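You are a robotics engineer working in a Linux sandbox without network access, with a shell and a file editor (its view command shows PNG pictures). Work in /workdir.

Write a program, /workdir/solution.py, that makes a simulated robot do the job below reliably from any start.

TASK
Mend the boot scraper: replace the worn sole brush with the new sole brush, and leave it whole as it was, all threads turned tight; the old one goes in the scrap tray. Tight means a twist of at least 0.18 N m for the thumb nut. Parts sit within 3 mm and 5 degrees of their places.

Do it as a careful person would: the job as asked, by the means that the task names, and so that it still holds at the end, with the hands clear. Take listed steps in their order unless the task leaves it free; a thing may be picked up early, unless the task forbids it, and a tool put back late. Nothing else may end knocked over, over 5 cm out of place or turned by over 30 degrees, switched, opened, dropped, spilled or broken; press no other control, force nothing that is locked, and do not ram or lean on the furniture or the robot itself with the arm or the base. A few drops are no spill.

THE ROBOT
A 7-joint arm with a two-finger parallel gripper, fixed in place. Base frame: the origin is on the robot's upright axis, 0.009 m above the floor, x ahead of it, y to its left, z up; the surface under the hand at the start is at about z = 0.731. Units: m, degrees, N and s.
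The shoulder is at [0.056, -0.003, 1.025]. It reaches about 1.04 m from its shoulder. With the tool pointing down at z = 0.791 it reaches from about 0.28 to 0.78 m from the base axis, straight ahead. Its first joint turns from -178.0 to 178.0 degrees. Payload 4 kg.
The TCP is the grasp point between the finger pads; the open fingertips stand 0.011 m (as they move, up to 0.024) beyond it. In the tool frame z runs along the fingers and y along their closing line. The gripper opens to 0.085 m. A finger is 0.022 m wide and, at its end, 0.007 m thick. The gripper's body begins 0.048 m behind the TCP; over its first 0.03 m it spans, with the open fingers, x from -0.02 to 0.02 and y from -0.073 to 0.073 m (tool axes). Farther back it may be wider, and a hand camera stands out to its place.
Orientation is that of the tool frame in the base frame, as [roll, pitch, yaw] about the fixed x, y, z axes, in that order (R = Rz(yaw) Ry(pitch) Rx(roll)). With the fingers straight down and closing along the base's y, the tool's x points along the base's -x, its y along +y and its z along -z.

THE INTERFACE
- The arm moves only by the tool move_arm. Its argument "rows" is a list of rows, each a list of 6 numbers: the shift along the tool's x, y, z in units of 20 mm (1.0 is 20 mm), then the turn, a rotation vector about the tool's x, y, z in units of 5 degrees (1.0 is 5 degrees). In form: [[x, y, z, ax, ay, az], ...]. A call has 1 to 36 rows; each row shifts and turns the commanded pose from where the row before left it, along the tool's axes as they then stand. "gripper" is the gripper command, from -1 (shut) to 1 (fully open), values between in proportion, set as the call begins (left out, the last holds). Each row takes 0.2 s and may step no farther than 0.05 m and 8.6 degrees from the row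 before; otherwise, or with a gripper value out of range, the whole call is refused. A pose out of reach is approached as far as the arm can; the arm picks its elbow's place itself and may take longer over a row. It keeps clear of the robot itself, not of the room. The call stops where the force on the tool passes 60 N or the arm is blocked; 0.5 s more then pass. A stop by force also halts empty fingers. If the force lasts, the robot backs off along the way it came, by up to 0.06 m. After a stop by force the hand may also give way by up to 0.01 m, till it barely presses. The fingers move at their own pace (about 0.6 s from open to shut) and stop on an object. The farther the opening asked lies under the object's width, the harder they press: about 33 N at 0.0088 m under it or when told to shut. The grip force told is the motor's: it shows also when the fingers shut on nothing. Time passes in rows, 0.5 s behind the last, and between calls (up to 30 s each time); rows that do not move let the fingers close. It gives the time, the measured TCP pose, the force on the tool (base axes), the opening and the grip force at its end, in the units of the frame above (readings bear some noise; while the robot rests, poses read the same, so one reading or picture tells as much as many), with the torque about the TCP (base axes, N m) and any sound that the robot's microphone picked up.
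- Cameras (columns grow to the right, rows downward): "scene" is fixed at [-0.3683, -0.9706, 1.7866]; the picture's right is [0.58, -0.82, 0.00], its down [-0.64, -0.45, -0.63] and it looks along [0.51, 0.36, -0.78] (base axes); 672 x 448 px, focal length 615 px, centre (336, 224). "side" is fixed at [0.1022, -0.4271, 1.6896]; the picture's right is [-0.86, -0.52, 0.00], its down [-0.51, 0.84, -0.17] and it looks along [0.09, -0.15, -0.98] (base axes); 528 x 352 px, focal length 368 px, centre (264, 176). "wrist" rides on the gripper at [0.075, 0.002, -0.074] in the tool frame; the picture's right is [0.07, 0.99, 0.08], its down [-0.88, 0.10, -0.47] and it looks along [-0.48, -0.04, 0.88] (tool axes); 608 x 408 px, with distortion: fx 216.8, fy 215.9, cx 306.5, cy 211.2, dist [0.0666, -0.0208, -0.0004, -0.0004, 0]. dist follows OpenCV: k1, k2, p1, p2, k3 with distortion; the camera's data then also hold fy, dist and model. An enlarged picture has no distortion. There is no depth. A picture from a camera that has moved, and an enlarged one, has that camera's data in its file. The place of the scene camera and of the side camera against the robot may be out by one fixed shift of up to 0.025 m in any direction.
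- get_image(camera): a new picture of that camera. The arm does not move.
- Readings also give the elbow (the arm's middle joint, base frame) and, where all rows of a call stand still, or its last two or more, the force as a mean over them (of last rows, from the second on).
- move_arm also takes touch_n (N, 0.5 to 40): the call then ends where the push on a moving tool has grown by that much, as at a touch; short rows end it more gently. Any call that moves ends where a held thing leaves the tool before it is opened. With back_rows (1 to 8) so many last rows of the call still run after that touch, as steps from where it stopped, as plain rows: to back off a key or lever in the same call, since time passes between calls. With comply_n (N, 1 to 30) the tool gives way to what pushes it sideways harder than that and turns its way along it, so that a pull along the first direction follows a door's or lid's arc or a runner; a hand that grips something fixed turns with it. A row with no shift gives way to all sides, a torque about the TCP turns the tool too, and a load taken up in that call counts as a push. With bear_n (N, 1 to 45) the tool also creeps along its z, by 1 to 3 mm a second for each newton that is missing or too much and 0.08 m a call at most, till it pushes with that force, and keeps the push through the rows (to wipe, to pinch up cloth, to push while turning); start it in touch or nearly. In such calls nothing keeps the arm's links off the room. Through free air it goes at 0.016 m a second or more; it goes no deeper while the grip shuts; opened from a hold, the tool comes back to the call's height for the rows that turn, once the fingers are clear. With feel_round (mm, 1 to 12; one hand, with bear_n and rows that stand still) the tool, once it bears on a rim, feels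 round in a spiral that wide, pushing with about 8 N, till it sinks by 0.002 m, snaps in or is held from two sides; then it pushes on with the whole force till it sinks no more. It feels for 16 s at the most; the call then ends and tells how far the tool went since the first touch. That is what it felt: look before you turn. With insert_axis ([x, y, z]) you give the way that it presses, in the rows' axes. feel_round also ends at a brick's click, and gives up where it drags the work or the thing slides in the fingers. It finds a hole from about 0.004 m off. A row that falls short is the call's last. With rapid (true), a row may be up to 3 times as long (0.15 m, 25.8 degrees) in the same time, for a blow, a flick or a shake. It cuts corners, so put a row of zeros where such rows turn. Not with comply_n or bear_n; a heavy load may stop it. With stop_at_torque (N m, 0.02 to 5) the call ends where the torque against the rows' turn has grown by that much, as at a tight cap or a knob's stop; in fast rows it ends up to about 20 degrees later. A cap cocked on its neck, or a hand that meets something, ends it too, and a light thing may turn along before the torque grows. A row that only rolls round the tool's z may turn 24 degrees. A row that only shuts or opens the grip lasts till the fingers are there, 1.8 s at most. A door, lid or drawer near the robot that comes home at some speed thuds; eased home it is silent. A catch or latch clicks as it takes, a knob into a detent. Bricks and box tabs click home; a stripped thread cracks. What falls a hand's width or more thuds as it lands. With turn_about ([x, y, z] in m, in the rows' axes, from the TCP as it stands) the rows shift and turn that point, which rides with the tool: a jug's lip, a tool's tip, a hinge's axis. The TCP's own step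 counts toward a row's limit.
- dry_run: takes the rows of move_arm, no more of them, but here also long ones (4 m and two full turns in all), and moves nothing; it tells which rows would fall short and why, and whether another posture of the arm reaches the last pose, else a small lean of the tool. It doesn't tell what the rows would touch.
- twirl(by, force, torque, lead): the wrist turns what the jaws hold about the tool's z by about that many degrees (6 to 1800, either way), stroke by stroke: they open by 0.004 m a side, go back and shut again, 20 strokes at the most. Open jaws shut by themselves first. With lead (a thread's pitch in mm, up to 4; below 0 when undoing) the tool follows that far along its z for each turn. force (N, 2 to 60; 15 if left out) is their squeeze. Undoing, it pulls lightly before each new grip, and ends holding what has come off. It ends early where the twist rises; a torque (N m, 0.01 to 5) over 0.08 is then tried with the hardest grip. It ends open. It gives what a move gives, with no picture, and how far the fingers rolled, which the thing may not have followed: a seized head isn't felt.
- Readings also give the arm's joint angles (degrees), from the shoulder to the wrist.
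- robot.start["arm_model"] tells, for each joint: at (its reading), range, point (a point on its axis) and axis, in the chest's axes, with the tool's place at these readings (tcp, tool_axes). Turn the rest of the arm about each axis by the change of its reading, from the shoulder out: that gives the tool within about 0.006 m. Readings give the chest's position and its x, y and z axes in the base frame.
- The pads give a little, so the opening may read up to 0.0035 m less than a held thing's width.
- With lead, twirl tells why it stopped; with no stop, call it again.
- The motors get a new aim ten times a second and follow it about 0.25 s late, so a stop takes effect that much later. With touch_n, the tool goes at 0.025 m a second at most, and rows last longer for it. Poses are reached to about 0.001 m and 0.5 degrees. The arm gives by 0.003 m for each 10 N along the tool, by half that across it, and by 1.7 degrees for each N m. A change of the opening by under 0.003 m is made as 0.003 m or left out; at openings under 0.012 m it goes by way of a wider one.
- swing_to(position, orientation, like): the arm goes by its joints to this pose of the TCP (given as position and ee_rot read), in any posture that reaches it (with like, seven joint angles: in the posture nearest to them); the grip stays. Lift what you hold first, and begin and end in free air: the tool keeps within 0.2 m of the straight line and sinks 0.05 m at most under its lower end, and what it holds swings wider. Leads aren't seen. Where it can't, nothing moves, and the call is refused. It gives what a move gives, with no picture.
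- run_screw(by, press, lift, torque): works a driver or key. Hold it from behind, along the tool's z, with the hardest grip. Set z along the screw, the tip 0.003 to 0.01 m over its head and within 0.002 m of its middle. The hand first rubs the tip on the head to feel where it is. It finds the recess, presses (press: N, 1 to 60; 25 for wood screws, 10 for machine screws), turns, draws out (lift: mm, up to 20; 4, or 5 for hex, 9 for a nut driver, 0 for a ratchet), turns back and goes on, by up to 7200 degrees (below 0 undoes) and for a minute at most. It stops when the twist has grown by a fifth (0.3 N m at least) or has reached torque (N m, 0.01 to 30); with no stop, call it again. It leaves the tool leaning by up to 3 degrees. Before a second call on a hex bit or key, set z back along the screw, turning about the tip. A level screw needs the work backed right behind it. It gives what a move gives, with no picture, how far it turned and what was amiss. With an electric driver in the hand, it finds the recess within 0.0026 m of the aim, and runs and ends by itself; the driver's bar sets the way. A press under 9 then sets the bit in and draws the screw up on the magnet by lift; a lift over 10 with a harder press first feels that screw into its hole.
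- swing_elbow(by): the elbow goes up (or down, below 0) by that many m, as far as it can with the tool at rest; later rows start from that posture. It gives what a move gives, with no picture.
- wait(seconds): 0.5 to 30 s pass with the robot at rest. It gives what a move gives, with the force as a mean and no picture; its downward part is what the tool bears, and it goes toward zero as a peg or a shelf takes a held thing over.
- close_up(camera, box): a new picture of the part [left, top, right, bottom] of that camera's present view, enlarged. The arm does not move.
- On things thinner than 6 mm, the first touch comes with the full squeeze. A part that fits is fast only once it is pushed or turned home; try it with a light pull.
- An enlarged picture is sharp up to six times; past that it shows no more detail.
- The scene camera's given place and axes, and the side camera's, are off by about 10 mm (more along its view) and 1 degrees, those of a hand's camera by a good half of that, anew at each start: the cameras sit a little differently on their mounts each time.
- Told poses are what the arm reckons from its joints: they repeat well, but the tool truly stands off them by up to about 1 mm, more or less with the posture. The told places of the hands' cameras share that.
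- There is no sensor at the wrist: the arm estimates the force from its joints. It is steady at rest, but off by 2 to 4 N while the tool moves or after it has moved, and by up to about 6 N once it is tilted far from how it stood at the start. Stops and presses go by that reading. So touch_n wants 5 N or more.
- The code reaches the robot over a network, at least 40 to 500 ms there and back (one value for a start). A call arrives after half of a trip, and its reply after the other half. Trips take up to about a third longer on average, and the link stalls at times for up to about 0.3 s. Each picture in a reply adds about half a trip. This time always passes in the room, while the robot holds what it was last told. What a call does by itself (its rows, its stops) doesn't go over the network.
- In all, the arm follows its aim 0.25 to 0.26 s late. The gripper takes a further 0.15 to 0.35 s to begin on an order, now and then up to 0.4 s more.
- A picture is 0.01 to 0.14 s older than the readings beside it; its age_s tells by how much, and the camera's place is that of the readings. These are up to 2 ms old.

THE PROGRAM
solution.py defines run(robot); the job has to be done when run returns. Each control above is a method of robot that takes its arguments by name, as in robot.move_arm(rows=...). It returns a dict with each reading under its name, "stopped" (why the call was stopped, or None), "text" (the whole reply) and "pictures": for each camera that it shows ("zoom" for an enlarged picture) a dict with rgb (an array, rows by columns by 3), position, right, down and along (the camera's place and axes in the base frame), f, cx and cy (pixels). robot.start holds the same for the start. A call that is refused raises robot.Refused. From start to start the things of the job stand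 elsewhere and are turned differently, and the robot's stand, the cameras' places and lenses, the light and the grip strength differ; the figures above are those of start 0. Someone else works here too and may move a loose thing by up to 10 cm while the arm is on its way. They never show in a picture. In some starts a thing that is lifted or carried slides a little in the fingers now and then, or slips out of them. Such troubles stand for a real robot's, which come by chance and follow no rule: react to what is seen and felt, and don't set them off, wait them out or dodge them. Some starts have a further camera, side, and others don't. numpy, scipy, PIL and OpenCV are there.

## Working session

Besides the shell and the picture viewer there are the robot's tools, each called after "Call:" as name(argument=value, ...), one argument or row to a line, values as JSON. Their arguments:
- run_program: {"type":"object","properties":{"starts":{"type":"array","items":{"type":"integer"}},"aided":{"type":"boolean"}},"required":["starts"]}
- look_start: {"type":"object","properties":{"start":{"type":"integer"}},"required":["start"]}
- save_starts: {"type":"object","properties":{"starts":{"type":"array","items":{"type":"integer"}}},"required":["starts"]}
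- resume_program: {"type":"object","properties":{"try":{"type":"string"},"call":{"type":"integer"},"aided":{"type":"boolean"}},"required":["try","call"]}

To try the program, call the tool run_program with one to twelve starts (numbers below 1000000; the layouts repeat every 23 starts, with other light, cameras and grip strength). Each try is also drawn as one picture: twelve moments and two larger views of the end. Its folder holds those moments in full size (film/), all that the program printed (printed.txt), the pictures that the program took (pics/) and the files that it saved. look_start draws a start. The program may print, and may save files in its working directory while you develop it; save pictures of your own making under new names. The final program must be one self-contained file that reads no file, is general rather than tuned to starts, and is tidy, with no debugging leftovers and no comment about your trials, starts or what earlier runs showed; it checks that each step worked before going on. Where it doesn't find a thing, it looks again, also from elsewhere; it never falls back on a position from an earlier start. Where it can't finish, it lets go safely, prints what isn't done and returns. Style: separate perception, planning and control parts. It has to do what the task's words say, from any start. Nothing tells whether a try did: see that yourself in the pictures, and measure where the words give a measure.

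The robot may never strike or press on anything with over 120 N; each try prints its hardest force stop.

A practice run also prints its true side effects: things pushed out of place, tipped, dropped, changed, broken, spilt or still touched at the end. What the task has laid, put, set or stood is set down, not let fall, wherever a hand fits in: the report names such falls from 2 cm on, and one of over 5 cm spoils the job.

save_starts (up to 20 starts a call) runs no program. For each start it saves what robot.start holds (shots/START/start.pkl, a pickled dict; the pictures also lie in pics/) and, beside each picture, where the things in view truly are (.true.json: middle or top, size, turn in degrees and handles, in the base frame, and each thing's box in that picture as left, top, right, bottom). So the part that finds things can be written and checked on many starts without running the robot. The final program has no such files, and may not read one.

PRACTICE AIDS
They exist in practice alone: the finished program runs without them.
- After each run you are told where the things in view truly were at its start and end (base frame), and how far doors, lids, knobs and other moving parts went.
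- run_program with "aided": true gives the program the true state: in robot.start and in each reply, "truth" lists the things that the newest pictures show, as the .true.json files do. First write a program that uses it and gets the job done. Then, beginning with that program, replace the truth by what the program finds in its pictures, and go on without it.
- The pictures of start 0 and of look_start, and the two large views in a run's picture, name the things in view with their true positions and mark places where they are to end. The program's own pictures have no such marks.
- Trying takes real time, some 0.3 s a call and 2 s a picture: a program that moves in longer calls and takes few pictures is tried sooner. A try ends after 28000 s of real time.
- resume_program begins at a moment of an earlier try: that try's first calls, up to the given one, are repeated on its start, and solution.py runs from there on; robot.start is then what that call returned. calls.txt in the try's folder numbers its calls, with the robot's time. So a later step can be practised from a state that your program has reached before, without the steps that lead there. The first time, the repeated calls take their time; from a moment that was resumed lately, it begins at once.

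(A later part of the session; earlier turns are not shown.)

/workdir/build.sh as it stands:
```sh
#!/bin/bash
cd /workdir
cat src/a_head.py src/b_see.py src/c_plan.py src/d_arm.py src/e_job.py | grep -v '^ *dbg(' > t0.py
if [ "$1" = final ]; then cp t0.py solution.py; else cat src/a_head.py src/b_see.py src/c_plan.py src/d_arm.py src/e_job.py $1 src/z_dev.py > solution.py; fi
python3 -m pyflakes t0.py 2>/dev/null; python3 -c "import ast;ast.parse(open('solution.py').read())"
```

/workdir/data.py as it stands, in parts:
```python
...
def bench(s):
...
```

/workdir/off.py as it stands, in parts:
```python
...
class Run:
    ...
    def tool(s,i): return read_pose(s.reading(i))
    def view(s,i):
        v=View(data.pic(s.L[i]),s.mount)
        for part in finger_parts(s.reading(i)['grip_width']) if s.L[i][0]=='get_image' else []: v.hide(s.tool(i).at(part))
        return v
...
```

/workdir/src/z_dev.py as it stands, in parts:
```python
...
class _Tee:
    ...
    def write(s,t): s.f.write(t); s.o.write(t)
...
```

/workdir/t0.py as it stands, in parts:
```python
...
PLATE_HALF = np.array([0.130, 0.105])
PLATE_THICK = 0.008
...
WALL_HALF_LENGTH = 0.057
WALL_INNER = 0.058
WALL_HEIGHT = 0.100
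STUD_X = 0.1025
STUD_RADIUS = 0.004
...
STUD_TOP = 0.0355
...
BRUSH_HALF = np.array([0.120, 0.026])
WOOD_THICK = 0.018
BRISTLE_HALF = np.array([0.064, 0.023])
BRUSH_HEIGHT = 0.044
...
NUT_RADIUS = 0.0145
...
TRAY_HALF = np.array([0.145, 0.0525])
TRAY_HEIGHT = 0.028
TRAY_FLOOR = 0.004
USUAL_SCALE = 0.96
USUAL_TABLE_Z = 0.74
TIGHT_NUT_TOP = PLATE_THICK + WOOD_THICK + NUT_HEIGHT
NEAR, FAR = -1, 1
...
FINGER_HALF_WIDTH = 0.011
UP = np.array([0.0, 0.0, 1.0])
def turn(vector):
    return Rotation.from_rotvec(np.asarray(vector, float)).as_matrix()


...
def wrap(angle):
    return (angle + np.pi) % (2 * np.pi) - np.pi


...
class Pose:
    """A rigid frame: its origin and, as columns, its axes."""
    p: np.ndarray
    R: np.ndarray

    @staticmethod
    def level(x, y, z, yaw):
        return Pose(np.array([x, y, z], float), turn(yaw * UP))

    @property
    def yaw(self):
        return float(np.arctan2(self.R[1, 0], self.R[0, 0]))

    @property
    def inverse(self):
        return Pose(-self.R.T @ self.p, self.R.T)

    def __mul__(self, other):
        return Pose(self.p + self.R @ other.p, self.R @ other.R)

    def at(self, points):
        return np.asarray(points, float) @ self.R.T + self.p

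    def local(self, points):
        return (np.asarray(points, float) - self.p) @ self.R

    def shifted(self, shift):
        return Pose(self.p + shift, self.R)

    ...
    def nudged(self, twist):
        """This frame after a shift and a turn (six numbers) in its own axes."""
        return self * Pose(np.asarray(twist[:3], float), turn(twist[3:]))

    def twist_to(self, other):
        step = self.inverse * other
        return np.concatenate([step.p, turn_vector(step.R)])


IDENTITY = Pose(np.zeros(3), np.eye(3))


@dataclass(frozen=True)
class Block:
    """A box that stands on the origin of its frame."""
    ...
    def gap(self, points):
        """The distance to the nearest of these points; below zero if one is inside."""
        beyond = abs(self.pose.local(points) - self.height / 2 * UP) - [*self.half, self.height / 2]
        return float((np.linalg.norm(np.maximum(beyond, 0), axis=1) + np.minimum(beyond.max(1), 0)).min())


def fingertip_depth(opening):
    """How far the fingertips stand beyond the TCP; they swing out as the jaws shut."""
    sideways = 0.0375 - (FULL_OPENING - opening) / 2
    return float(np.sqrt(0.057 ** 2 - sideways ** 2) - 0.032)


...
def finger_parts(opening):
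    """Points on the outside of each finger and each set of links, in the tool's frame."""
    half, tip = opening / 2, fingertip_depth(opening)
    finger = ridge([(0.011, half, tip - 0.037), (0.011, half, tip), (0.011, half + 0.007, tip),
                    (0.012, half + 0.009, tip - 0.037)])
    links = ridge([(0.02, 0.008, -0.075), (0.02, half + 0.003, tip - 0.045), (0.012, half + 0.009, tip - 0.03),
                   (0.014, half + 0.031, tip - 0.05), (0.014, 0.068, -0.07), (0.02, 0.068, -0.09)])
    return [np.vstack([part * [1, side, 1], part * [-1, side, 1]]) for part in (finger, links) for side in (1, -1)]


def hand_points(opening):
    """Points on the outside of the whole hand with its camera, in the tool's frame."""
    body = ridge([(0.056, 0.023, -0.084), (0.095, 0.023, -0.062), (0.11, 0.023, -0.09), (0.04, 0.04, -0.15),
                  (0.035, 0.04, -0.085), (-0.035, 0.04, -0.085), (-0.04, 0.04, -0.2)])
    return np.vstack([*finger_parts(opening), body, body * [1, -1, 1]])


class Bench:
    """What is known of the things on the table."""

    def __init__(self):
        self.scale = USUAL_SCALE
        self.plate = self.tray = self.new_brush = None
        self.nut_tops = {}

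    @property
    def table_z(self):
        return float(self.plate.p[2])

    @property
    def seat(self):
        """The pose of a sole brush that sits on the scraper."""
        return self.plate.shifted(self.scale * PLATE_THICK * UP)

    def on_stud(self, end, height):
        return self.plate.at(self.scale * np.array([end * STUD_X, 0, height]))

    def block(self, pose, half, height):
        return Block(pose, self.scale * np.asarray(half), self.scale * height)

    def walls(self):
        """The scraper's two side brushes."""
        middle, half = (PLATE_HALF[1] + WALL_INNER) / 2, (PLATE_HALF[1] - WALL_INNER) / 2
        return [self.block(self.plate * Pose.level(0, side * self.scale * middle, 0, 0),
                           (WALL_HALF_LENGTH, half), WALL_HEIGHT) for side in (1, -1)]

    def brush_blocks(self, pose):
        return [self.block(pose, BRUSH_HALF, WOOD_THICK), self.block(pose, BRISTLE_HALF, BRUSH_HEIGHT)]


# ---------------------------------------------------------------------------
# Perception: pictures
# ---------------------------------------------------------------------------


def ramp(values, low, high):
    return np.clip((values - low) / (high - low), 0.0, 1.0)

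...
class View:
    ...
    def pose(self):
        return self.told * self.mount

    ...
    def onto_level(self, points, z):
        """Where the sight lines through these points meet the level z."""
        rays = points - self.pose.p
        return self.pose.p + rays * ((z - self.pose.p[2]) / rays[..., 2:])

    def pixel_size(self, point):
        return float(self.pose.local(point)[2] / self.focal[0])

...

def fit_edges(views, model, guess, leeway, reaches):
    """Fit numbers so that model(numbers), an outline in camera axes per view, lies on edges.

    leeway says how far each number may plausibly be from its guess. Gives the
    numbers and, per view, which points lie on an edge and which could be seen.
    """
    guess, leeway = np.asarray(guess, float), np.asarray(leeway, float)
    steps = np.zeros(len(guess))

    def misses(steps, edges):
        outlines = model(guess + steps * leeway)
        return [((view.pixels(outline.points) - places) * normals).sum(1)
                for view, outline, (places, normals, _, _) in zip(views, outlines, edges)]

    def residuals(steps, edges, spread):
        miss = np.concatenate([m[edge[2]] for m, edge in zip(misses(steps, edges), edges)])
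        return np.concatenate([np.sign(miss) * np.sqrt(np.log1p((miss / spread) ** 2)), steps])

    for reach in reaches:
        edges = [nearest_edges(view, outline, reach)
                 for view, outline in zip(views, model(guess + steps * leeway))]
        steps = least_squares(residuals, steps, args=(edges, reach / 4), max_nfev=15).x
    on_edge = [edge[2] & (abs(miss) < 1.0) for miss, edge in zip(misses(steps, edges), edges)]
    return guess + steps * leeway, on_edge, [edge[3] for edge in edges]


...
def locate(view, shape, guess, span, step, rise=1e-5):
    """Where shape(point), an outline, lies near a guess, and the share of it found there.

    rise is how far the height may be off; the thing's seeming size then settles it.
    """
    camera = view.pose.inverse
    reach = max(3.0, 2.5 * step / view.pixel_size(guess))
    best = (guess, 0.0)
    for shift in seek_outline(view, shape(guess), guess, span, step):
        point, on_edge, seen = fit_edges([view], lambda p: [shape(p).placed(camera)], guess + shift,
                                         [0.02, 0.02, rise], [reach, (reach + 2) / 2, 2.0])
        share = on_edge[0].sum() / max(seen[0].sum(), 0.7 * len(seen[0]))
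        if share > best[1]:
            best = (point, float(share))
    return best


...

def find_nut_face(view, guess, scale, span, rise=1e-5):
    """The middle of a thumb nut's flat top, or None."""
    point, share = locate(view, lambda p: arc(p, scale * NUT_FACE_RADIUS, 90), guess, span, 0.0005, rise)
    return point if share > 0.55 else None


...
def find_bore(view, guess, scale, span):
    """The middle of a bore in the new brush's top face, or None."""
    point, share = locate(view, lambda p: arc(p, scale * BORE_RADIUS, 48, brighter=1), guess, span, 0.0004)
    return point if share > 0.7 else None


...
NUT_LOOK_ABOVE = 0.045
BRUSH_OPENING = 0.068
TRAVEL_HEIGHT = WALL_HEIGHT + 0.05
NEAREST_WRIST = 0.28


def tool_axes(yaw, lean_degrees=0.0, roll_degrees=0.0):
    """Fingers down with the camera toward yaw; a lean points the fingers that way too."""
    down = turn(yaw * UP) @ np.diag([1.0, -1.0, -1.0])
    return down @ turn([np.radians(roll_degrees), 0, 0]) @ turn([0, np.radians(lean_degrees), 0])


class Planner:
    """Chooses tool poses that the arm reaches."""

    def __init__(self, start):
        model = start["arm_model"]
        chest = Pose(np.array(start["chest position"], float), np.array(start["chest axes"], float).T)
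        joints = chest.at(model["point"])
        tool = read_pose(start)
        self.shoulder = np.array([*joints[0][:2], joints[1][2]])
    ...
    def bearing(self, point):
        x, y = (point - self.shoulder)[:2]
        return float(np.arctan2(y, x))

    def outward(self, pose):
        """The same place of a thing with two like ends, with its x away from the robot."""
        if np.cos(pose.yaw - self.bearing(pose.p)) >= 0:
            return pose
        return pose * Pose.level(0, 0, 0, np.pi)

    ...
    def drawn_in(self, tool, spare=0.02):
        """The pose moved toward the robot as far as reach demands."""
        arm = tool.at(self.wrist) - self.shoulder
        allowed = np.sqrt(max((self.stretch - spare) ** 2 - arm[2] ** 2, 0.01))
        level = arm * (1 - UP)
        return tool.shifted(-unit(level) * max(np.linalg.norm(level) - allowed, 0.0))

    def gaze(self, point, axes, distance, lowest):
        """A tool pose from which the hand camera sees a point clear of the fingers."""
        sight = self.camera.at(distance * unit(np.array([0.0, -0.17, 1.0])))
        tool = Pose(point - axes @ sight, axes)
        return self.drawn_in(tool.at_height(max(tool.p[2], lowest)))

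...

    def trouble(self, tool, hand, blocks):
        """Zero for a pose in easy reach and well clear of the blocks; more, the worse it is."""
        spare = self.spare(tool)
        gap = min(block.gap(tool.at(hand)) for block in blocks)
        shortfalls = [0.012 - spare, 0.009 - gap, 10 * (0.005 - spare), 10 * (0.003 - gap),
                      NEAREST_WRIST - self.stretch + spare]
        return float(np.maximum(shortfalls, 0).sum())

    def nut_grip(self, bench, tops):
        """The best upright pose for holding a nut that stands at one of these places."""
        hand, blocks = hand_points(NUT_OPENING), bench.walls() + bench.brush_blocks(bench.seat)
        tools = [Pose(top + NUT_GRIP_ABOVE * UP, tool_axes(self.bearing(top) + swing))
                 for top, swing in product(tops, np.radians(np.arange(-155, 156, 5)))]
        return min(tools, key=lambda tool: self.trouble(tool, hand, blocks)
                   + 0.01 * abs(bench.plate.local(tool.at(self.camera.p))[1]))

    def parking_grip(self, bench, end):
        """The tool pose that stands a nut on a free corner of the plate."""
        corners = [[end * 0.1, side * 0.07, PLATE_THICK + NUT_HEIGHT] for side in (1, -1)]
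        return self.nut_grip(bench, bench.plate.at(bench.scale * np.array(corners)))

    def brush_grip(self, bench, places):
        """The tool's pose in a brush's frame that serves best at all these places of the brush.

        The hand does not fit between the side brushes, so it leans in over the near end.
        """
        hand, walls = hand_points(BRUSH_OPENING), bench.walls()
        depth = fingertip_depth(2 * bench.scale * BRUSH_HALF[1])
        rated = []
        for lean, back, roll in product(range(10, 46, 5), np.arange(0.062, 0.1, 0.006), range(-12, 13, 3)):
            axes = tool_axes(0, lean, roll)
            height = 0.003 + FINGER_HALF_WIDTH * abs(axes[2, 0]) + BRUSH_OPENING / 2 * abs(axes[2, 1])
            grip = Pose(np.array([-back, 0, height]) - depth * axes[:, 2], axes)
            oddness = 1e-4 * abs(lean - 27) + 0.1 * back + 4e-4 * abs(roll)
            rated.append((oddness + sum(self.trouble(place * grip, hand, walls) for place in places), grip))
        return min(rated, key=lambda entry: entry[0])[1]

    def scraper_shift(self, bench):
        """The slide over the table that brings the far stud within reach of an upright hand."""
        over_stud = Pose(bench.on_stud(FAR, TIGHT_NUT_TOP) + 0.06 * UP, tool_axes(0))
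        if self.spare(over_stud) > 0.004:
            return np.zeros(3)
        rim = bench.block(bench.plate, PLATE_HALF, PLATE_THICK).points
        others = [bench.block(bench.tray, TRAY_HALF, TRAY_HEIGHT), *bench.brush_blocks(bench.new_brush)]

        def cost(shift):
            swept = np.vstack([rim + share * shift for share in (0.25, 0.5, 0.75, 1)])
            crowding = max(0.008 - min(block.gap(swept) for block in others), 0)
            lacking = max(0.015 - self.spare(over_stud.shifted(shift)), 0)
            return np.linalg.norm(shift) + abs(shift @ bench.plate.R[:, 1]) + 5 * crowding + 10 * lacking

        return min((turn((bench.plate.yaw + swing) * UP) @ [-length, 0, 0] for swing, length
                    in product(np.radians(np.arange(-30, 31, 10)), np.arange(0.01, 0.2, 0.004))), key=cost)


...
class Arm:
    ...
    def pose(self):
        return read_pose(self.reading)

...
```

View /workdir/v/a.png

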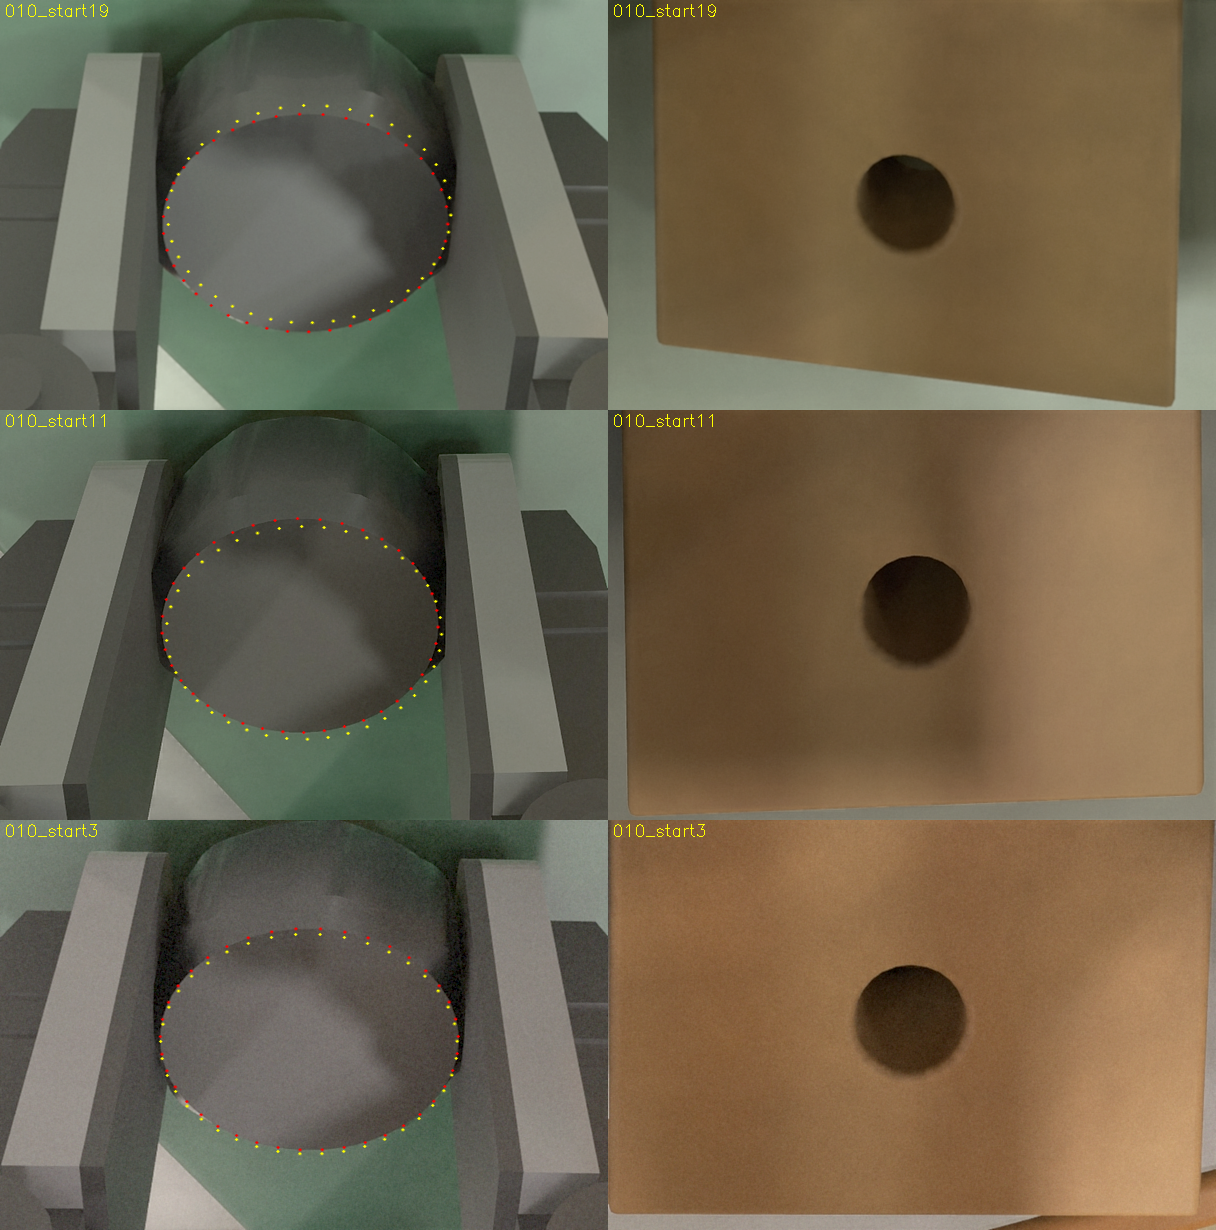

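```bash
cd /workdir && mkdir -p old && cp -r src old/src_v1 && python3 - <<'EOF'
import re
def sub(f,a,b,n=1):
    s=open(f).read(); assert s.count(a)>=1,(f,a); open(f,'w').write(s.replace(a,b) if n==0 else s.replace(a,b,n))
A='src/a_head.py'
sub(A,'''IDENTITY = Pose(np.zeros(3), np.eye(3))
''','''IDENTITY = Pose(np.zeros(3), np.eye(3))
END_FOR_END = Pose.level(0, 0, 0, np.pi)
''')
sub(A,'''    @property
    def inverse(self):''','''    @property
    def roll(self):
        return float(np.arctan2(self.R[2, 1], self.R[2, 2]))

    @property
    def inverse(self):''')
sub(A,'''    def twist_to(self, other):''','''    def rolled(self, angle):
        return self.nudged([0, 0, 0, angle, 0, 0])

    def backed(self, distance):
        return self.shifted(-distance * self.R[:, 2])

    def twist_to(self, other):''')
sub(A,'''(0.011, half + 0.007, tip),
                    (0.012, half + 0.009, tip - 0.037)])''','''(0, half + 0.004, tip),
                    (0.011, half + 0.007, tip), (0.012, half + 0.009, tip - 0.037)])''')
s=open(A).read()
s=s[:s.index('class Bench:')]+'''class Bench:
    """What is known of the things on the table; the nuts' tops are in the plate's frame."""

    def __init__(self):
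        self.scale = USUAL_SCALE
        self.plate = self.tray = self.new_brush = None
        self.nut_tops = {}

    @property
    def table_z(self):
        return float(self.plate.p[2])

    @property
    def seat(self):
        """The pose of a sole brush that sits on the scraper."""
        return self.plate.shifted(self.scale * PLATE_THICK * UP)

    @property
    def tray_floor(self):
        return self.tray.shifted(self.scale * TRAY_FLOOR * UP)

    def on_stud(self, end, height):
        return self.plate.at(self.scale * np.array([end * STUD_X, 0, height]))

    def block(self, pose, half, height, middle=(0, 0)):
        return Block(pose * Pose.level(*self.scale * np.asarray(middle), 0, 0),
                     self.scale * np.asarray(half), self.scale * height)

    def walls(self):
        """The scraper's two side brushes."""
        middle, half = (PLATE_HALF[1] + WALL_INNER) / 2, (PLATE_HALF[1] - WALL_INNER) / 2
        return [self.block(self.plate, (WALL_HALF_LENGTH, half), WALL_HEIGHT, (0, side * middle))
                for side in (1, -1)]

    def nuts(self):
        return [self.block(self.plate, (NUT_RADIUS, NUT_RADIUS), top[2] / self.scale, top[:2] / self.scale)
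                for top in self.nut_tops.values()]

    def obstacles(self):
        """The table, the scraper, the nuts and the tray's sides."""
        table = Block(self.plate.shifted(-UP), np.ones(2), 1.0)
        studs = [self.block(self.plate, (STUD_RADIUS, STUD_RADIUS), STUD_TOP, (end * STUD_X, 0))
                 for end in (NEAR, FAR)]
        sides = [self.block(self.tray, np.where(way, TRAY_SIDE / 2, TRAY_HALF), TRAY_HEIGHT,
                            way * (TRAY_HALF - TRAY_SIDE / 2)) for way in np.vstack([np.eye(2), -np.eye(2)])]
        return [table, self.block(self.plate, PLATE_HALF, PLATE_THICK), *self.walls(), *studs, *self.nuts(), *sides]

    def brush_blocks(self, brush):
        return [self.block(brush, BRUSH_HALF, WOOD_THICK), self.block(brush, BRISTLE_HALF, BRUSH_HEIGHT)]

    def brush_points(self, brush):
        return np.vstack([block.points for block in self.brush_blocks(brush)])

    def resting(self, brush, z):
        """The brush raised or lowered till its lowest point is at a height."""
        return brush.shifted((z - self.brush_points(brush)[:, 2].min()) * UP)

    def is_seated(self, brush):
        return abs(self.brush_points(brush) - self.brush_points(self.seat)).max() < 0.003

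    def is_in_tray(self, brush):
        wood = self.tray.local(self.brush_blocks(brush)[0].points)
        return bool(np.all(abs(wood) < self.scale * np.array([*TRAY_HALF, TRAY_HEIGHT])))
'''
s=s.replace('TRAY_FLOOR = 0.004\n','TRAY_FLOOR = 0.004\nTRAY_SIDE = 0.003\n')
open(A,'w').write(s)

B='src/b_see.py'
sub(B,'''def fit_edges(views, model, guess, leeway, reaches):''','''def fit_edges(views, model, guess, leeway, reaches):''')
sub(B,'(abs(miss) < 1.0) for miss','(abs(miss) < reach / 2) for miss')
sub(B,'''    reach = max(3.0, 2.5 * step / view.pixel_size(guess))
''','''    reach = max(3.0, 2.5 * step / view.pixel_size(guess))
    finest = max(2.0, 0.0004 / view.pixel_size(guess))
''')
sub(B,'[reach, (reach + 2) / 2, 2.0])','[reach, (reach + finest) / 2, finest])')
sub(B,'def find_nut_face(view, guess, scale, span, rise=1e-5):','def find_nut_face(view, guess, scale, span, rise):')
sub(B,'''brighter=1), guess, span, 0.0004)
    return point if share > 0.7 else None''','''brighter=1), guess, span, 0.0004, 0.004)
    return view.onto_level(point, guess[2]) if share > 0.7 else None''')

C='src/c_plan.py'
s=open(C).read()
s=s.replace('''BRUSH_OPENING = 0.068
''','''BRUSH_PLAY = 0.016
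RUN_IN = 0.06
''').replace('''NEAREST_WRIST = 0.28
''','''NEAREST_WRIST = 0.28
BLOCKED = 1.0
TIPPING_ROLLS = {0: [0], 1: [45], -1: [-45], 2: [128, -128], -2: [128, -128]}
''')
s=s[:s.index('def tool_axes')]+'''def tool_axes(yaw, lean_degrees=0.0):
    """Fingers down with the camera toward yaw; a lean points the fingers that way too."""
    return turn(yaw * UP) @ np.diag([1.0, -1.0, -1.0]) @ turn([0, np.radians(lean_degrees), 0])


def quarter_rolls(brush):
    """0 for a brush with its bristles up, 1 or -1 on its side, 2 or -2 on its bristles."""
    return round(brush.roll / (np.pi / 2))


@dataclass(frozen=True)
class Transfer:
    """A way to move a brush: its two poses, the tool's pose in its frame and the width held."""
    start: Pose
    goal: Pose
    grip: Pose
    width: float
    cost: float


'''+s[s.index('class Planner:'):]
s=s.replace('return pose * Pose.level(0, 0, 0, np.pi)','return pose * END_FOR_END')
s=s[:s.index('    def trouble(')]+'''    def lookouts(self, point):
        """Poses high above a point on the table that see it from different sides."""
        yaw = self.bearing(point)
        above = self.gaze(point, tool_axes(yaw, 20), 0.36, point[2] + 0.26)
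        return [self.drawn_in(Pose(above.p + turn(yaw * UP) @ [ahead, aside, 0], tool_axes(yaw, lean)))
                for ahead, aside, lean in ((0, 0, 20), (-0.02, 0.17, 20), (-0.15, 0, 40), (-0.02, -0.17, 20))]

    def trouble(self, tool, hand, blocks):
        """Zero for a pose in easy reach and well clear of the blocks; over BLOCKED if it cannot be taken."""
        spare, points = self.spare(tool), tool.at(hand)
        gaps = np.array([block.gap(points) for block in blocks])
        margins = np.array([spare - 0.003, self.stretch - spare - NEAREST_WRIST, *gaps])
        return float(np.maximum(0.009 - margins, 0).sum() + 10 * np.maximum(0.0025 - margins, 0).sum()
                     + BLOCKED * (margins.min() < 0.001))

'''+s[s.index('    def nut_grip('):s.index('    def brush_grip(')]+'''    def brush_grips(self, scale, quarters):
        """Ways to hold a brush toward its near end: (tool in the brush's frame, width, awkwardness).

        The hand does not fit between the side brushes, so it may lean in from that end.
        """
        wood, bristles = 2 * BRUSH_HALF[1], 2 * BRISTLE_HALF[1]
        holds = [[(wood, -0.0057, (0.03, 0.062, 0.074, 0.086, 0.098), 0), (bristles, 0.019, (0, 0.025, 0.045), 0.03)],
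                 [(WOOD_THICK, 0.002, (0.08, 0.09, 0.1), 0)],
                 [(wood, -0.01, (0.03, 0.062, 0.08, 0.098), 0)]][abs(quarters)]
        middle = Pose.level(0, 0, scale * WOOD_THICK / 2, 0).rolled(-quarters * np.pi / 2)
        for (width, lowest, backs, dislike), lean in product(holds, range(0, 61, 5)):
            axes = tool_axes(0, lean)
            for back in backs:
                tip = np.array([-back, 0, lowest + FINGER_HALF_WIDTH * abs(axes[2, 0])])
                yield (middle * Pose(tip, axes).backed(fingertip_depth(scale * width)), scale * width,
                       dislike + 2e-4 * abs(lean - 26) + 0.1 * abs(back - 0.06))

    def landings(self, bench, place, quarters):
        """Poses in which to let a brush go: flat on a place, or so that it tips toward upright there."""
        for roll in np.radians(TIPPING_ROLLS[quarters]):
            points = bench.brush_points(IDENTITY.rolled(roll))
            _, y, z = points[np.argmin(points[:, 2])]
            yield place * Pose.level(0, -y - 0.022 * np.sign(roll) if roll else 0, -z, 0).rolled(roll)

    def transfer(self, bench, brush, places):
        """The best way to take a brush to one of these level places; the first is liked best."""
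        blocks, ways = bench.obstacles(), []
        for start in (brush, brush * END_FOR_END):
            quarters = quarter_rolls(start)
            goals = [(goal, 0.2 * np.linalg.norm(place.p - places[0].p) + 0.01 * abs(wrap(goal.yaw - start.yaw))
                      + BLOCKED * (min(block.gap(bench.brush_points(goal)) for block in bench.walls()) < 0))
                     for place in places for goal in self.landings(bench, place, quarters)]
            for grip, width, awkwardness in self.brush_grips(bench.scale, quarters):
                hand = hand_points(width + BRUSH_PLAY)
                hand = np.vstack([hand, hand - RUN_IN / 2 * UP, hand - RUN_IN * UP])
                cost = awkwardness + self.trouble(start * grip, hand, blocks)
                ways += [Transfer(start, goal, grip, width, cost + detour + self.trouble(goal * grip, hand, blocks))
                         for goal, detour in goals]
        return min(ways, key=lambda way: way.cost)

    def spare_places(self, bench):
        """Free places for the new brush: where it lay, and from there along its length toward the robot."""
        ahead = max(bench.plate.local(bench.new_brush.p)[0], 0.0)
        return [bench.new_brush * Pose.level(-back, 0, 0, 0) for back in np.linspace(0, ahead + 0.035, 4)]

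    def carry_height(self, bench, start, goal):
        """The height at which a brush clears everything between two poses."""
        swept = np.vstack(np.linspace(bench.brush_points(start), bench.brush_points(goal), 25))
        swept[:, 2] = bench.table_z
        return 0.014 + max(block.pose.p[2] + block.height for block in bench.obstacles() if block.gap(swept) < 0.014)

'''+s[s.index('    def scraper_shift('):]
open(C,'w').write(s)
EOF
./build.sh; cat > t4.py <<'EOF'
from t0 import *; import data,time,sys
def show(pl,b,w):
    g=w.grip; q=quarter_rolls(w.start); tip=g.at([0,0,.0215]); bl=b.obstacles(); h=hand_points(w.width+BRUSH_PLAY)
    o=' | c%.3f w%2.0f l%2.0f x%4.0f'%(w.cost,w.width*1000,np.degrees(np.arcsin(g.R[0,2])),tip[0]*1000)
    for p in (w.start,w.goal): o+=' g%3.0f s%3.0f'%(1000*min(k.gap((p*g).at(h)) for k in bl[2:]),1000*pl.spare(p*g))
    return o
def one(s):
    st,T,pl,b=data.bench(s); t0=time.time()
    b.plate=b.plate.shifted(pl.scraper_shift(b)); o='%2d'%s
    for e in (NEAR,FAR): b.nut_tops[e]=b.plate.local(pl.parking_grip(b,e).p-.009*UP)
    if len(sys.argv)<2:
        o+=show(pl,b,pl.transfer(b,b.seat,[b.tray_floor]))+show(pl,b,pl.transfer(b,b.new_brush,[b.seat]))
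    else:
        for r in (90,-90,179):
            P,pp=(b.new_brush,pl.spare_places(b)) if sys.argv[1]=='new' else (b.tray_floor,[b.tray_floor])
            w=pl.transfer(b,b.resting(P.rolled(np.radians(r)).shifted(P.R[:,1]*.02*np.sin(np.radians(r))),P.p[2]),pp); o+=show(pl,b,w)+' d%3.0f'%(1000*P.local(w.goal.p)[0])
    return o+' %.1f'%(time.time()-t0)
from multiprocessing import Pool
print('\n'.join(Pool(4).map(one,range(23))))
EOF
nproc; export OMP_NUM_THREADS=1 OPENBLAS_NUM_THREADS=1; python3 t4.py; python3 t4.py new;  python3 t4.py worn | head -12
```

```text
2
 0 | c0.009 w50 l20 x -62 g 10 s310 g  7 s435 | c0.006 w50 l25 x -62 g 58 s118 g 13 s332 2.1
 1 | c0.011 w48 l25 x -62 g 12 s316 g  6 s429 | c0.008 w48 l25 x -62 g 17 s156 g 12 s316 2.1
 2 | c0.007 w50 l25 x -62 g 13 s333 g  7 s365 | c0.006 w50 l25 x -62 g 43 s200 g 13 s333 1.9
 3 | c0.010 w49 l25 x -62 g 12 s234 g  6 s339 | c0.010 w49 l25 x -62 g 54 s159 g 12 s234 2.1
 4 | c0.010 w49 l25 x -62 g 12 s259 g  6 s323 | c0.010 w49 l20 x -62 g  8 s 76 g 11 s239 2.0
 5 | c0.007 w51 l25 x -62 g 13 s323 g  7 s397 | c0.009 w51 l25 x -62 g 38 s229 g 13 s323 2.1
 6 | c0.008 w52 l25 x -62 g 12 s341 g  7 s431 | c0.007 w52 l25 x -62 g 54 s133 g 12 s341 2.1
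 7 | c0.010 w51 l25 x -62 g 13 s323 g  7 s348 | c0.011 w51 l25 x -62 g 81 s123 g 13 s323 2.1
 8 | c0.010 w51 l25 x -62 g 13 s242 g  7 s401 | c0.006 w51 l25 x -62 g 37 s 51 g 13 s242 2.0
 9 | c0.008 w51 l25 x -62 g 13 s321 g  7 s383 | c0.008 w51 l25 x -62 g 38 s136 g 13 s321 2.1
10 | c0.018 w48 l25 x -62 g 12 s118 g  6 s370 | c1.255 w48 l45 x -98 g149 s-15 g 12 s119 2.1
11 | c0.011 w48 l25 x -62 g 12 s307 g  6 s404 | c0.010 w48 l25 x -62 g 11 s156 g 12 s307 2.1
12 | c0.007 w51 l25 x -62 g 13 s274 g  7 s349 | c0.007 w51 l25 x -62 g 79 s105 g 13 s274 2.1
13 | c0.010 w49 l25 x -62 g 12 s394 g  6 s270 | c0.008 w49 l25 x -62 g 87 s249 g 12 s394 2.0
14 | c0.006 w51 l25 x -62 g 13 s322 g  7 s400 | c0.011 w51 l25 x -62 g108 s 99 g 13 s322 2.2
15 | c0.008 w51 l25 x -62 g 13 s388 g  7 s265 | c0.008 w51 l25 x -62 g 42 s224 g 13 s388 2.0
16 | c0.012 w50 l25 x -62 g 13 s186 g  6 s379 | c0.009 w50 l25 x -62 g 21 s 60 g 13 s186 2.1
17 | c0.009 w50 l25 x -62 g 13 s326 g  7 s386 | c0.007 w50 l25 x -62 g 35 s174 g 13 s326 1.5
18 | c0.010 w48 l25 x -62 g 12 s248 g  6 s426 | c0.008 w48 l25 x -62 g 96 s 94 g 12 s248 2.2
19 | c0.011 w49 l25 x -62 g 12 s257 g  6 s343 | c0.013 w49 l30 x -98 g 10 s162 g 13 s296 1.4
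20 | c0.010 w49 l25 x -62 g 12 s247 g  6 s 68 | c0.007 w49 l25 x -62 g 60 s299 g 12 s247 2.0
21 | c0.007 w52 l25 x -62 g 13 s272 g  7 s392 | c0.005 w52 l25 x -62 g 38 s115 g 13 s272 1.6
22 | c0.009 w52 l20 x -62 g  9 s299 g  7 s424 | c0.006 w52 l25 x -62 g 67 s126 g 13 s318 2.0
 0 | c0.005 w17 l35 x -92 g 52 s175 g 12 s305 d  0 | c0.005 w17 l40 x -82 g 72 s163 g101 s 12 d -0 | c0.013 w50 l35 x -98 g 59 s173 g 12 s314 d  0 3.9
 1 | c0.005 w17 l35 x -82 g 35 s188 g  8 s351 d  0 | c0.006 w17 l45 x -82 g 58 s174 g 53 s 18 d -0 | c0.020 w48 l25 x -98 g 43 s172 g 10 s374 d-15 4.0
 2 | c0.004 w17 l25 x -81 g 51 s219 g  7 s343 d -0 | c0.002 w17 l25 x -81 g 69 s202 g 86 s 42 d  0 | c0.007 w50 l25 x -62 g 42 s202 g 68 s 18 d  0 4.0
 3 | c0.004 w17 l30 x -82 g 70 s196 g 17 s321 d -0 | c0.004 w17 l30 x -82 g 86 s179 g 82 s 23 d  0 | c0.024 w49 l30 x -80 g 68 s191 g 13 s323 d  0 4.0
 4 | c0.012 w17 l40 x-102 g 12 s180 g  4 s293 d -0 | c0.006 w17 l40 x -92 g 28 s155 g 51 s 12 d  0 | c0.023 w49 l45 x -98 g 10 s184 g 36 s 24 d -0 3.8
 5 | c0.005 w18 l20 x -81 g 42 s225 g  7 s290 d -0 | c0.002 w18 l25 x -81 g 64 s237 g 81 s109 d  0 | c0.006 w51 l25 x -62 g 37 s230 g 64 s 83 d  0 3.9
 6 | c0.003 w18 l30 x -82 g 53 s164 g 11 s321 d  0 | c0.006 w18 l45 x -82 g 79 s175 g 96 s 25 d -0 | c0.015 w52 l25 x -80 g 56 s145 g  3 s317 d -0 3.9
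 7 | c0.002 w18 l25 x -81 g 93 s139 g 24 s322 d -0 | c0.008 w18 l55 x -83 g127 s143 g122 s 15 d  0 | c0.007 w51 l25 x -62 g 80 s127 g 10 s322 d -0 3.9
 8 | c0.004 w18 l25 x -91 g 40 s 73 g  8 s247 d -0 | c1.235 w18 l60 x-103 g 82 s 92 g109 s-13 d-59 | c0.013 w51 l25 x -80 g 38 s 63 g  5 s249 d -0 4.0
 9 | c0.007 w18 l50 x -83 g 52 s207 g  9 s319 d -0 | c0.005 w18 l40 x -82 g 65 s171 g 80 s 13 d  0 | c0.012 w51 l45 x -62 g 41 s185 g 62 s 12 d -0 3.9
10 | c1.100 w17 l45 x-102 g151 s -2 g123 s141 d  0 | c2.835 w17 l 0 x -80 g 85 s-157 g 30 s131 d  0 | c1.206 w48 l45 x -98 g148 s-10 g119 s148 d  0 3.8
11 | c0.014 w17 l30 x-102 g 12 s214 g  5 s332 d-27 | c0.003 w17 l25 x -81 g 26 s163 g 62 s 26 d -0 | c0.015 w48 l30 x -62 g 12 s180 g 55 s 24 d  0 3.9
12 | c0.002 w18 l25 x -81 g 89 s120 g 37 s307 d  0 | c1.074 w18 l60 x -83 g117 s113 g117 s  0 d -0 | c0.006 w51 l25 x -62 g 82 s110 g 18 s309 d -0 4.1
13 | c0.007 w17 l50 x -83 g 67 s382 g 23 s375 d  0 | c0.003 w17 l25 x -81 g 99 s263 g134 s187 d -0 | c0.013 w49 l25 x -62 g 87 s248 g123 s161 d -0 4.0
14 | c0.002 w18 l25 x -81 g120 s111 g 50 s307 d -0 | c1.244 w18 l 0 x -80 g 25 s-13 g 27 s278 d -0 | c0.006 w51 l25 x -62 g110 s103 g 30 s314 d  0 4.1
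15 | c0.008 w18 l50 x -83 g 41 s340 g  9 s394 d -0 | c0.003 w18 l25 x -81 g 62 s233 g 85 s105 d  0 | c0.014 w51 l25 x -62 g 41 s226 g 69 s 79 d  0 4.0
16 | c0.006 w17 l45 x -82 g 44 s131 g 10 s253 d -0 | c0.010 w17 l55 x-103 g 77 s133 g 70 s 12 d  0 | c0.020 w50 l40 x -98 g 50 s123 g 13 s275 d-12 3.9
17 | c0.008 w17 l35 x -82 g 38 s231 g  5 s341 d  0 | c0.002 w17 l25 x -81 g 55 s179 g 78 s 23 d -0 | c0.007 w50 l30 x -62 g 36 s196 g 63 s 20 d -0 3.1
18 | c0.003 w17 l25 x -81 g113 s107 g 79 s300 d -0 | c1.292 w17 l60 x -83 g148 s 91 g147 s-20 d  0 | c0.014 w48 l25 x -62 g103 s 98 g 59 s305 d -0 4.0
19 | c0.009 w17 l45 x-102 g 24 s217 g  8 s321 d  0 | c0.004 w17 l35 x -82 g 23 s158 g 43 s 12 d -0 | c0.021 w49 l40 x -98 g 18 s196 g 28 s 28 d -0 2.8
20 | c0.006 w17 l 5 x -80 g 68 s210 g 17 s 77 d -0 | c0.002 w17 l25 x -81 g 72 s319 g114 s398 d  0 | c0.011 w49 l25 x -62 g 63 s294 g112 s377 d -0 3.9
21 | c0.004 w18 l30 x -92 g 63 s144 g 15 s317 d  0 | c0.008 w18 l55 x -83 g 77 s142 g 75 s 14 d -0 | c0.010 w52 l25 x -98 g 66 s132 g 10 s327 d  0 2.8
22 | c0.002 w18 l25 x -81 g 84 s140 g 12 s326 d  0 | c0.009 w18 l60 x -83 g110 s134 g106 s 21 d -0 | c0.008 w52 l35 x -62 g 74 s143 g 12 s323 d  0 3.9
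 0 | c0.010 w17 l15 x -81 g 14 s424 g  4 s402 d -0 | c0.010 w17 l15 x -81 g 14 s419 g  4 s313 d  0 | c1.045 w50 l25 x -30 g  8 s430 g -0 s398 d  0 1.5
 1 | c0.010 w17 l10 x -81 g 12 s376 g  4 s427 d -0 | c0.010 w17 l20 x -81 g 12 s412 g  3 s260 d  0 | c1.039 w48 l25 x -62 g  7 s431 g  0 s254 d -0 1.5
 2 | c0.010 w17 l20 x -81 g 14 s351 g  3 s279 d -0 | c0.014 w17 l15 x -81 g 14 s325 g  3 s295 d  0 | c1.043 w50 l25 x -62 g  9 s362 g -1 s278 d -0 1.6
 3 | c0.010 w17 l20 x -81 g 13 s336 g  3 s428 d  0 | c0.019 w17 l20 x-101 g 13 s335 g  3 s179 d -0 | c1.040 w49 l25 x -62 g  8 s340 g -0 s432 d -0 1.5
 4 | c0.010 w17 l20 x -81 g 13 s313 g  3 s301 d  0 | c0.024 w17 l25 x -91 g 13 s346 g  1 s261 d -0 | c1.039 w49 l25 x -62 g  8 s322 g  0 s302 d  0 1.6
 5 | c0.010 w18 l15 x -81 g 15 s360 g  3 s361 d  0 | c0.041 w18 l15 x -81 g 15 s 34 g  3 s361 d  0 | c1.046 w51 l25 x -62 g  9 s396 g -1 s389 d  0 1.5
 6 | c0.010 w18 l15 x -81 g 15 s393 g  3 s391 d  0 | c0.011 w18 l10 x -81 g 15 s359 g  4 s258 d -0 | c1.046 w52 l15 x -62 g 10 s375 g -1 s365 d -0 1.6
 7 | c0.010 w18 l20 x -81 g 14 s338 g  3 s326 d -0 | c0.028 w18 l25 x -81 g 14 s361 g  1 s274 d  0 | c1.043 w51 l25 x -62 g  9 s347 g -1 s327 d  0 1.7
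 8 | c0.010 w18 l15 x -81 g 14 s365 g  3 s358 d  0 | c0.010 w18 l15 x -81 g 14 s359 g  3 s258 d -0 | c1.045 w51 l25 x -62 g  9 s400 g -1 s385 d -0 1.5
 9 | c0.010 w18 l20 x -81 g 14 s370 g  3 s301 d  0 | c0.010 w18 l20 x -81 g 14 s372 g  3 s328 d -0 | c1.043 w51 l25 x -62 g  9 s380 g -1 s299 d -0 1.5
10 | c0.009 w17 l20 x -81 g 12 s359 g  3 s311 d  0 | c0.009 w17 l20 x -81 g 12 s359 g  3 s295 d -0 | c1.036 w48 l25 x -62 g  7 s369 g  0 s310 d  0 1.6
11 | c0.010 w17 l10 x -81 g 12 s352 g  4 s419 d  0 | c0.023 w17 l25 x -81 g 12 s407 g  2 s254 d -0 | c1.041 w48 l25 x -30 g  7 s380 g  0 s445 d  0 1.6
```

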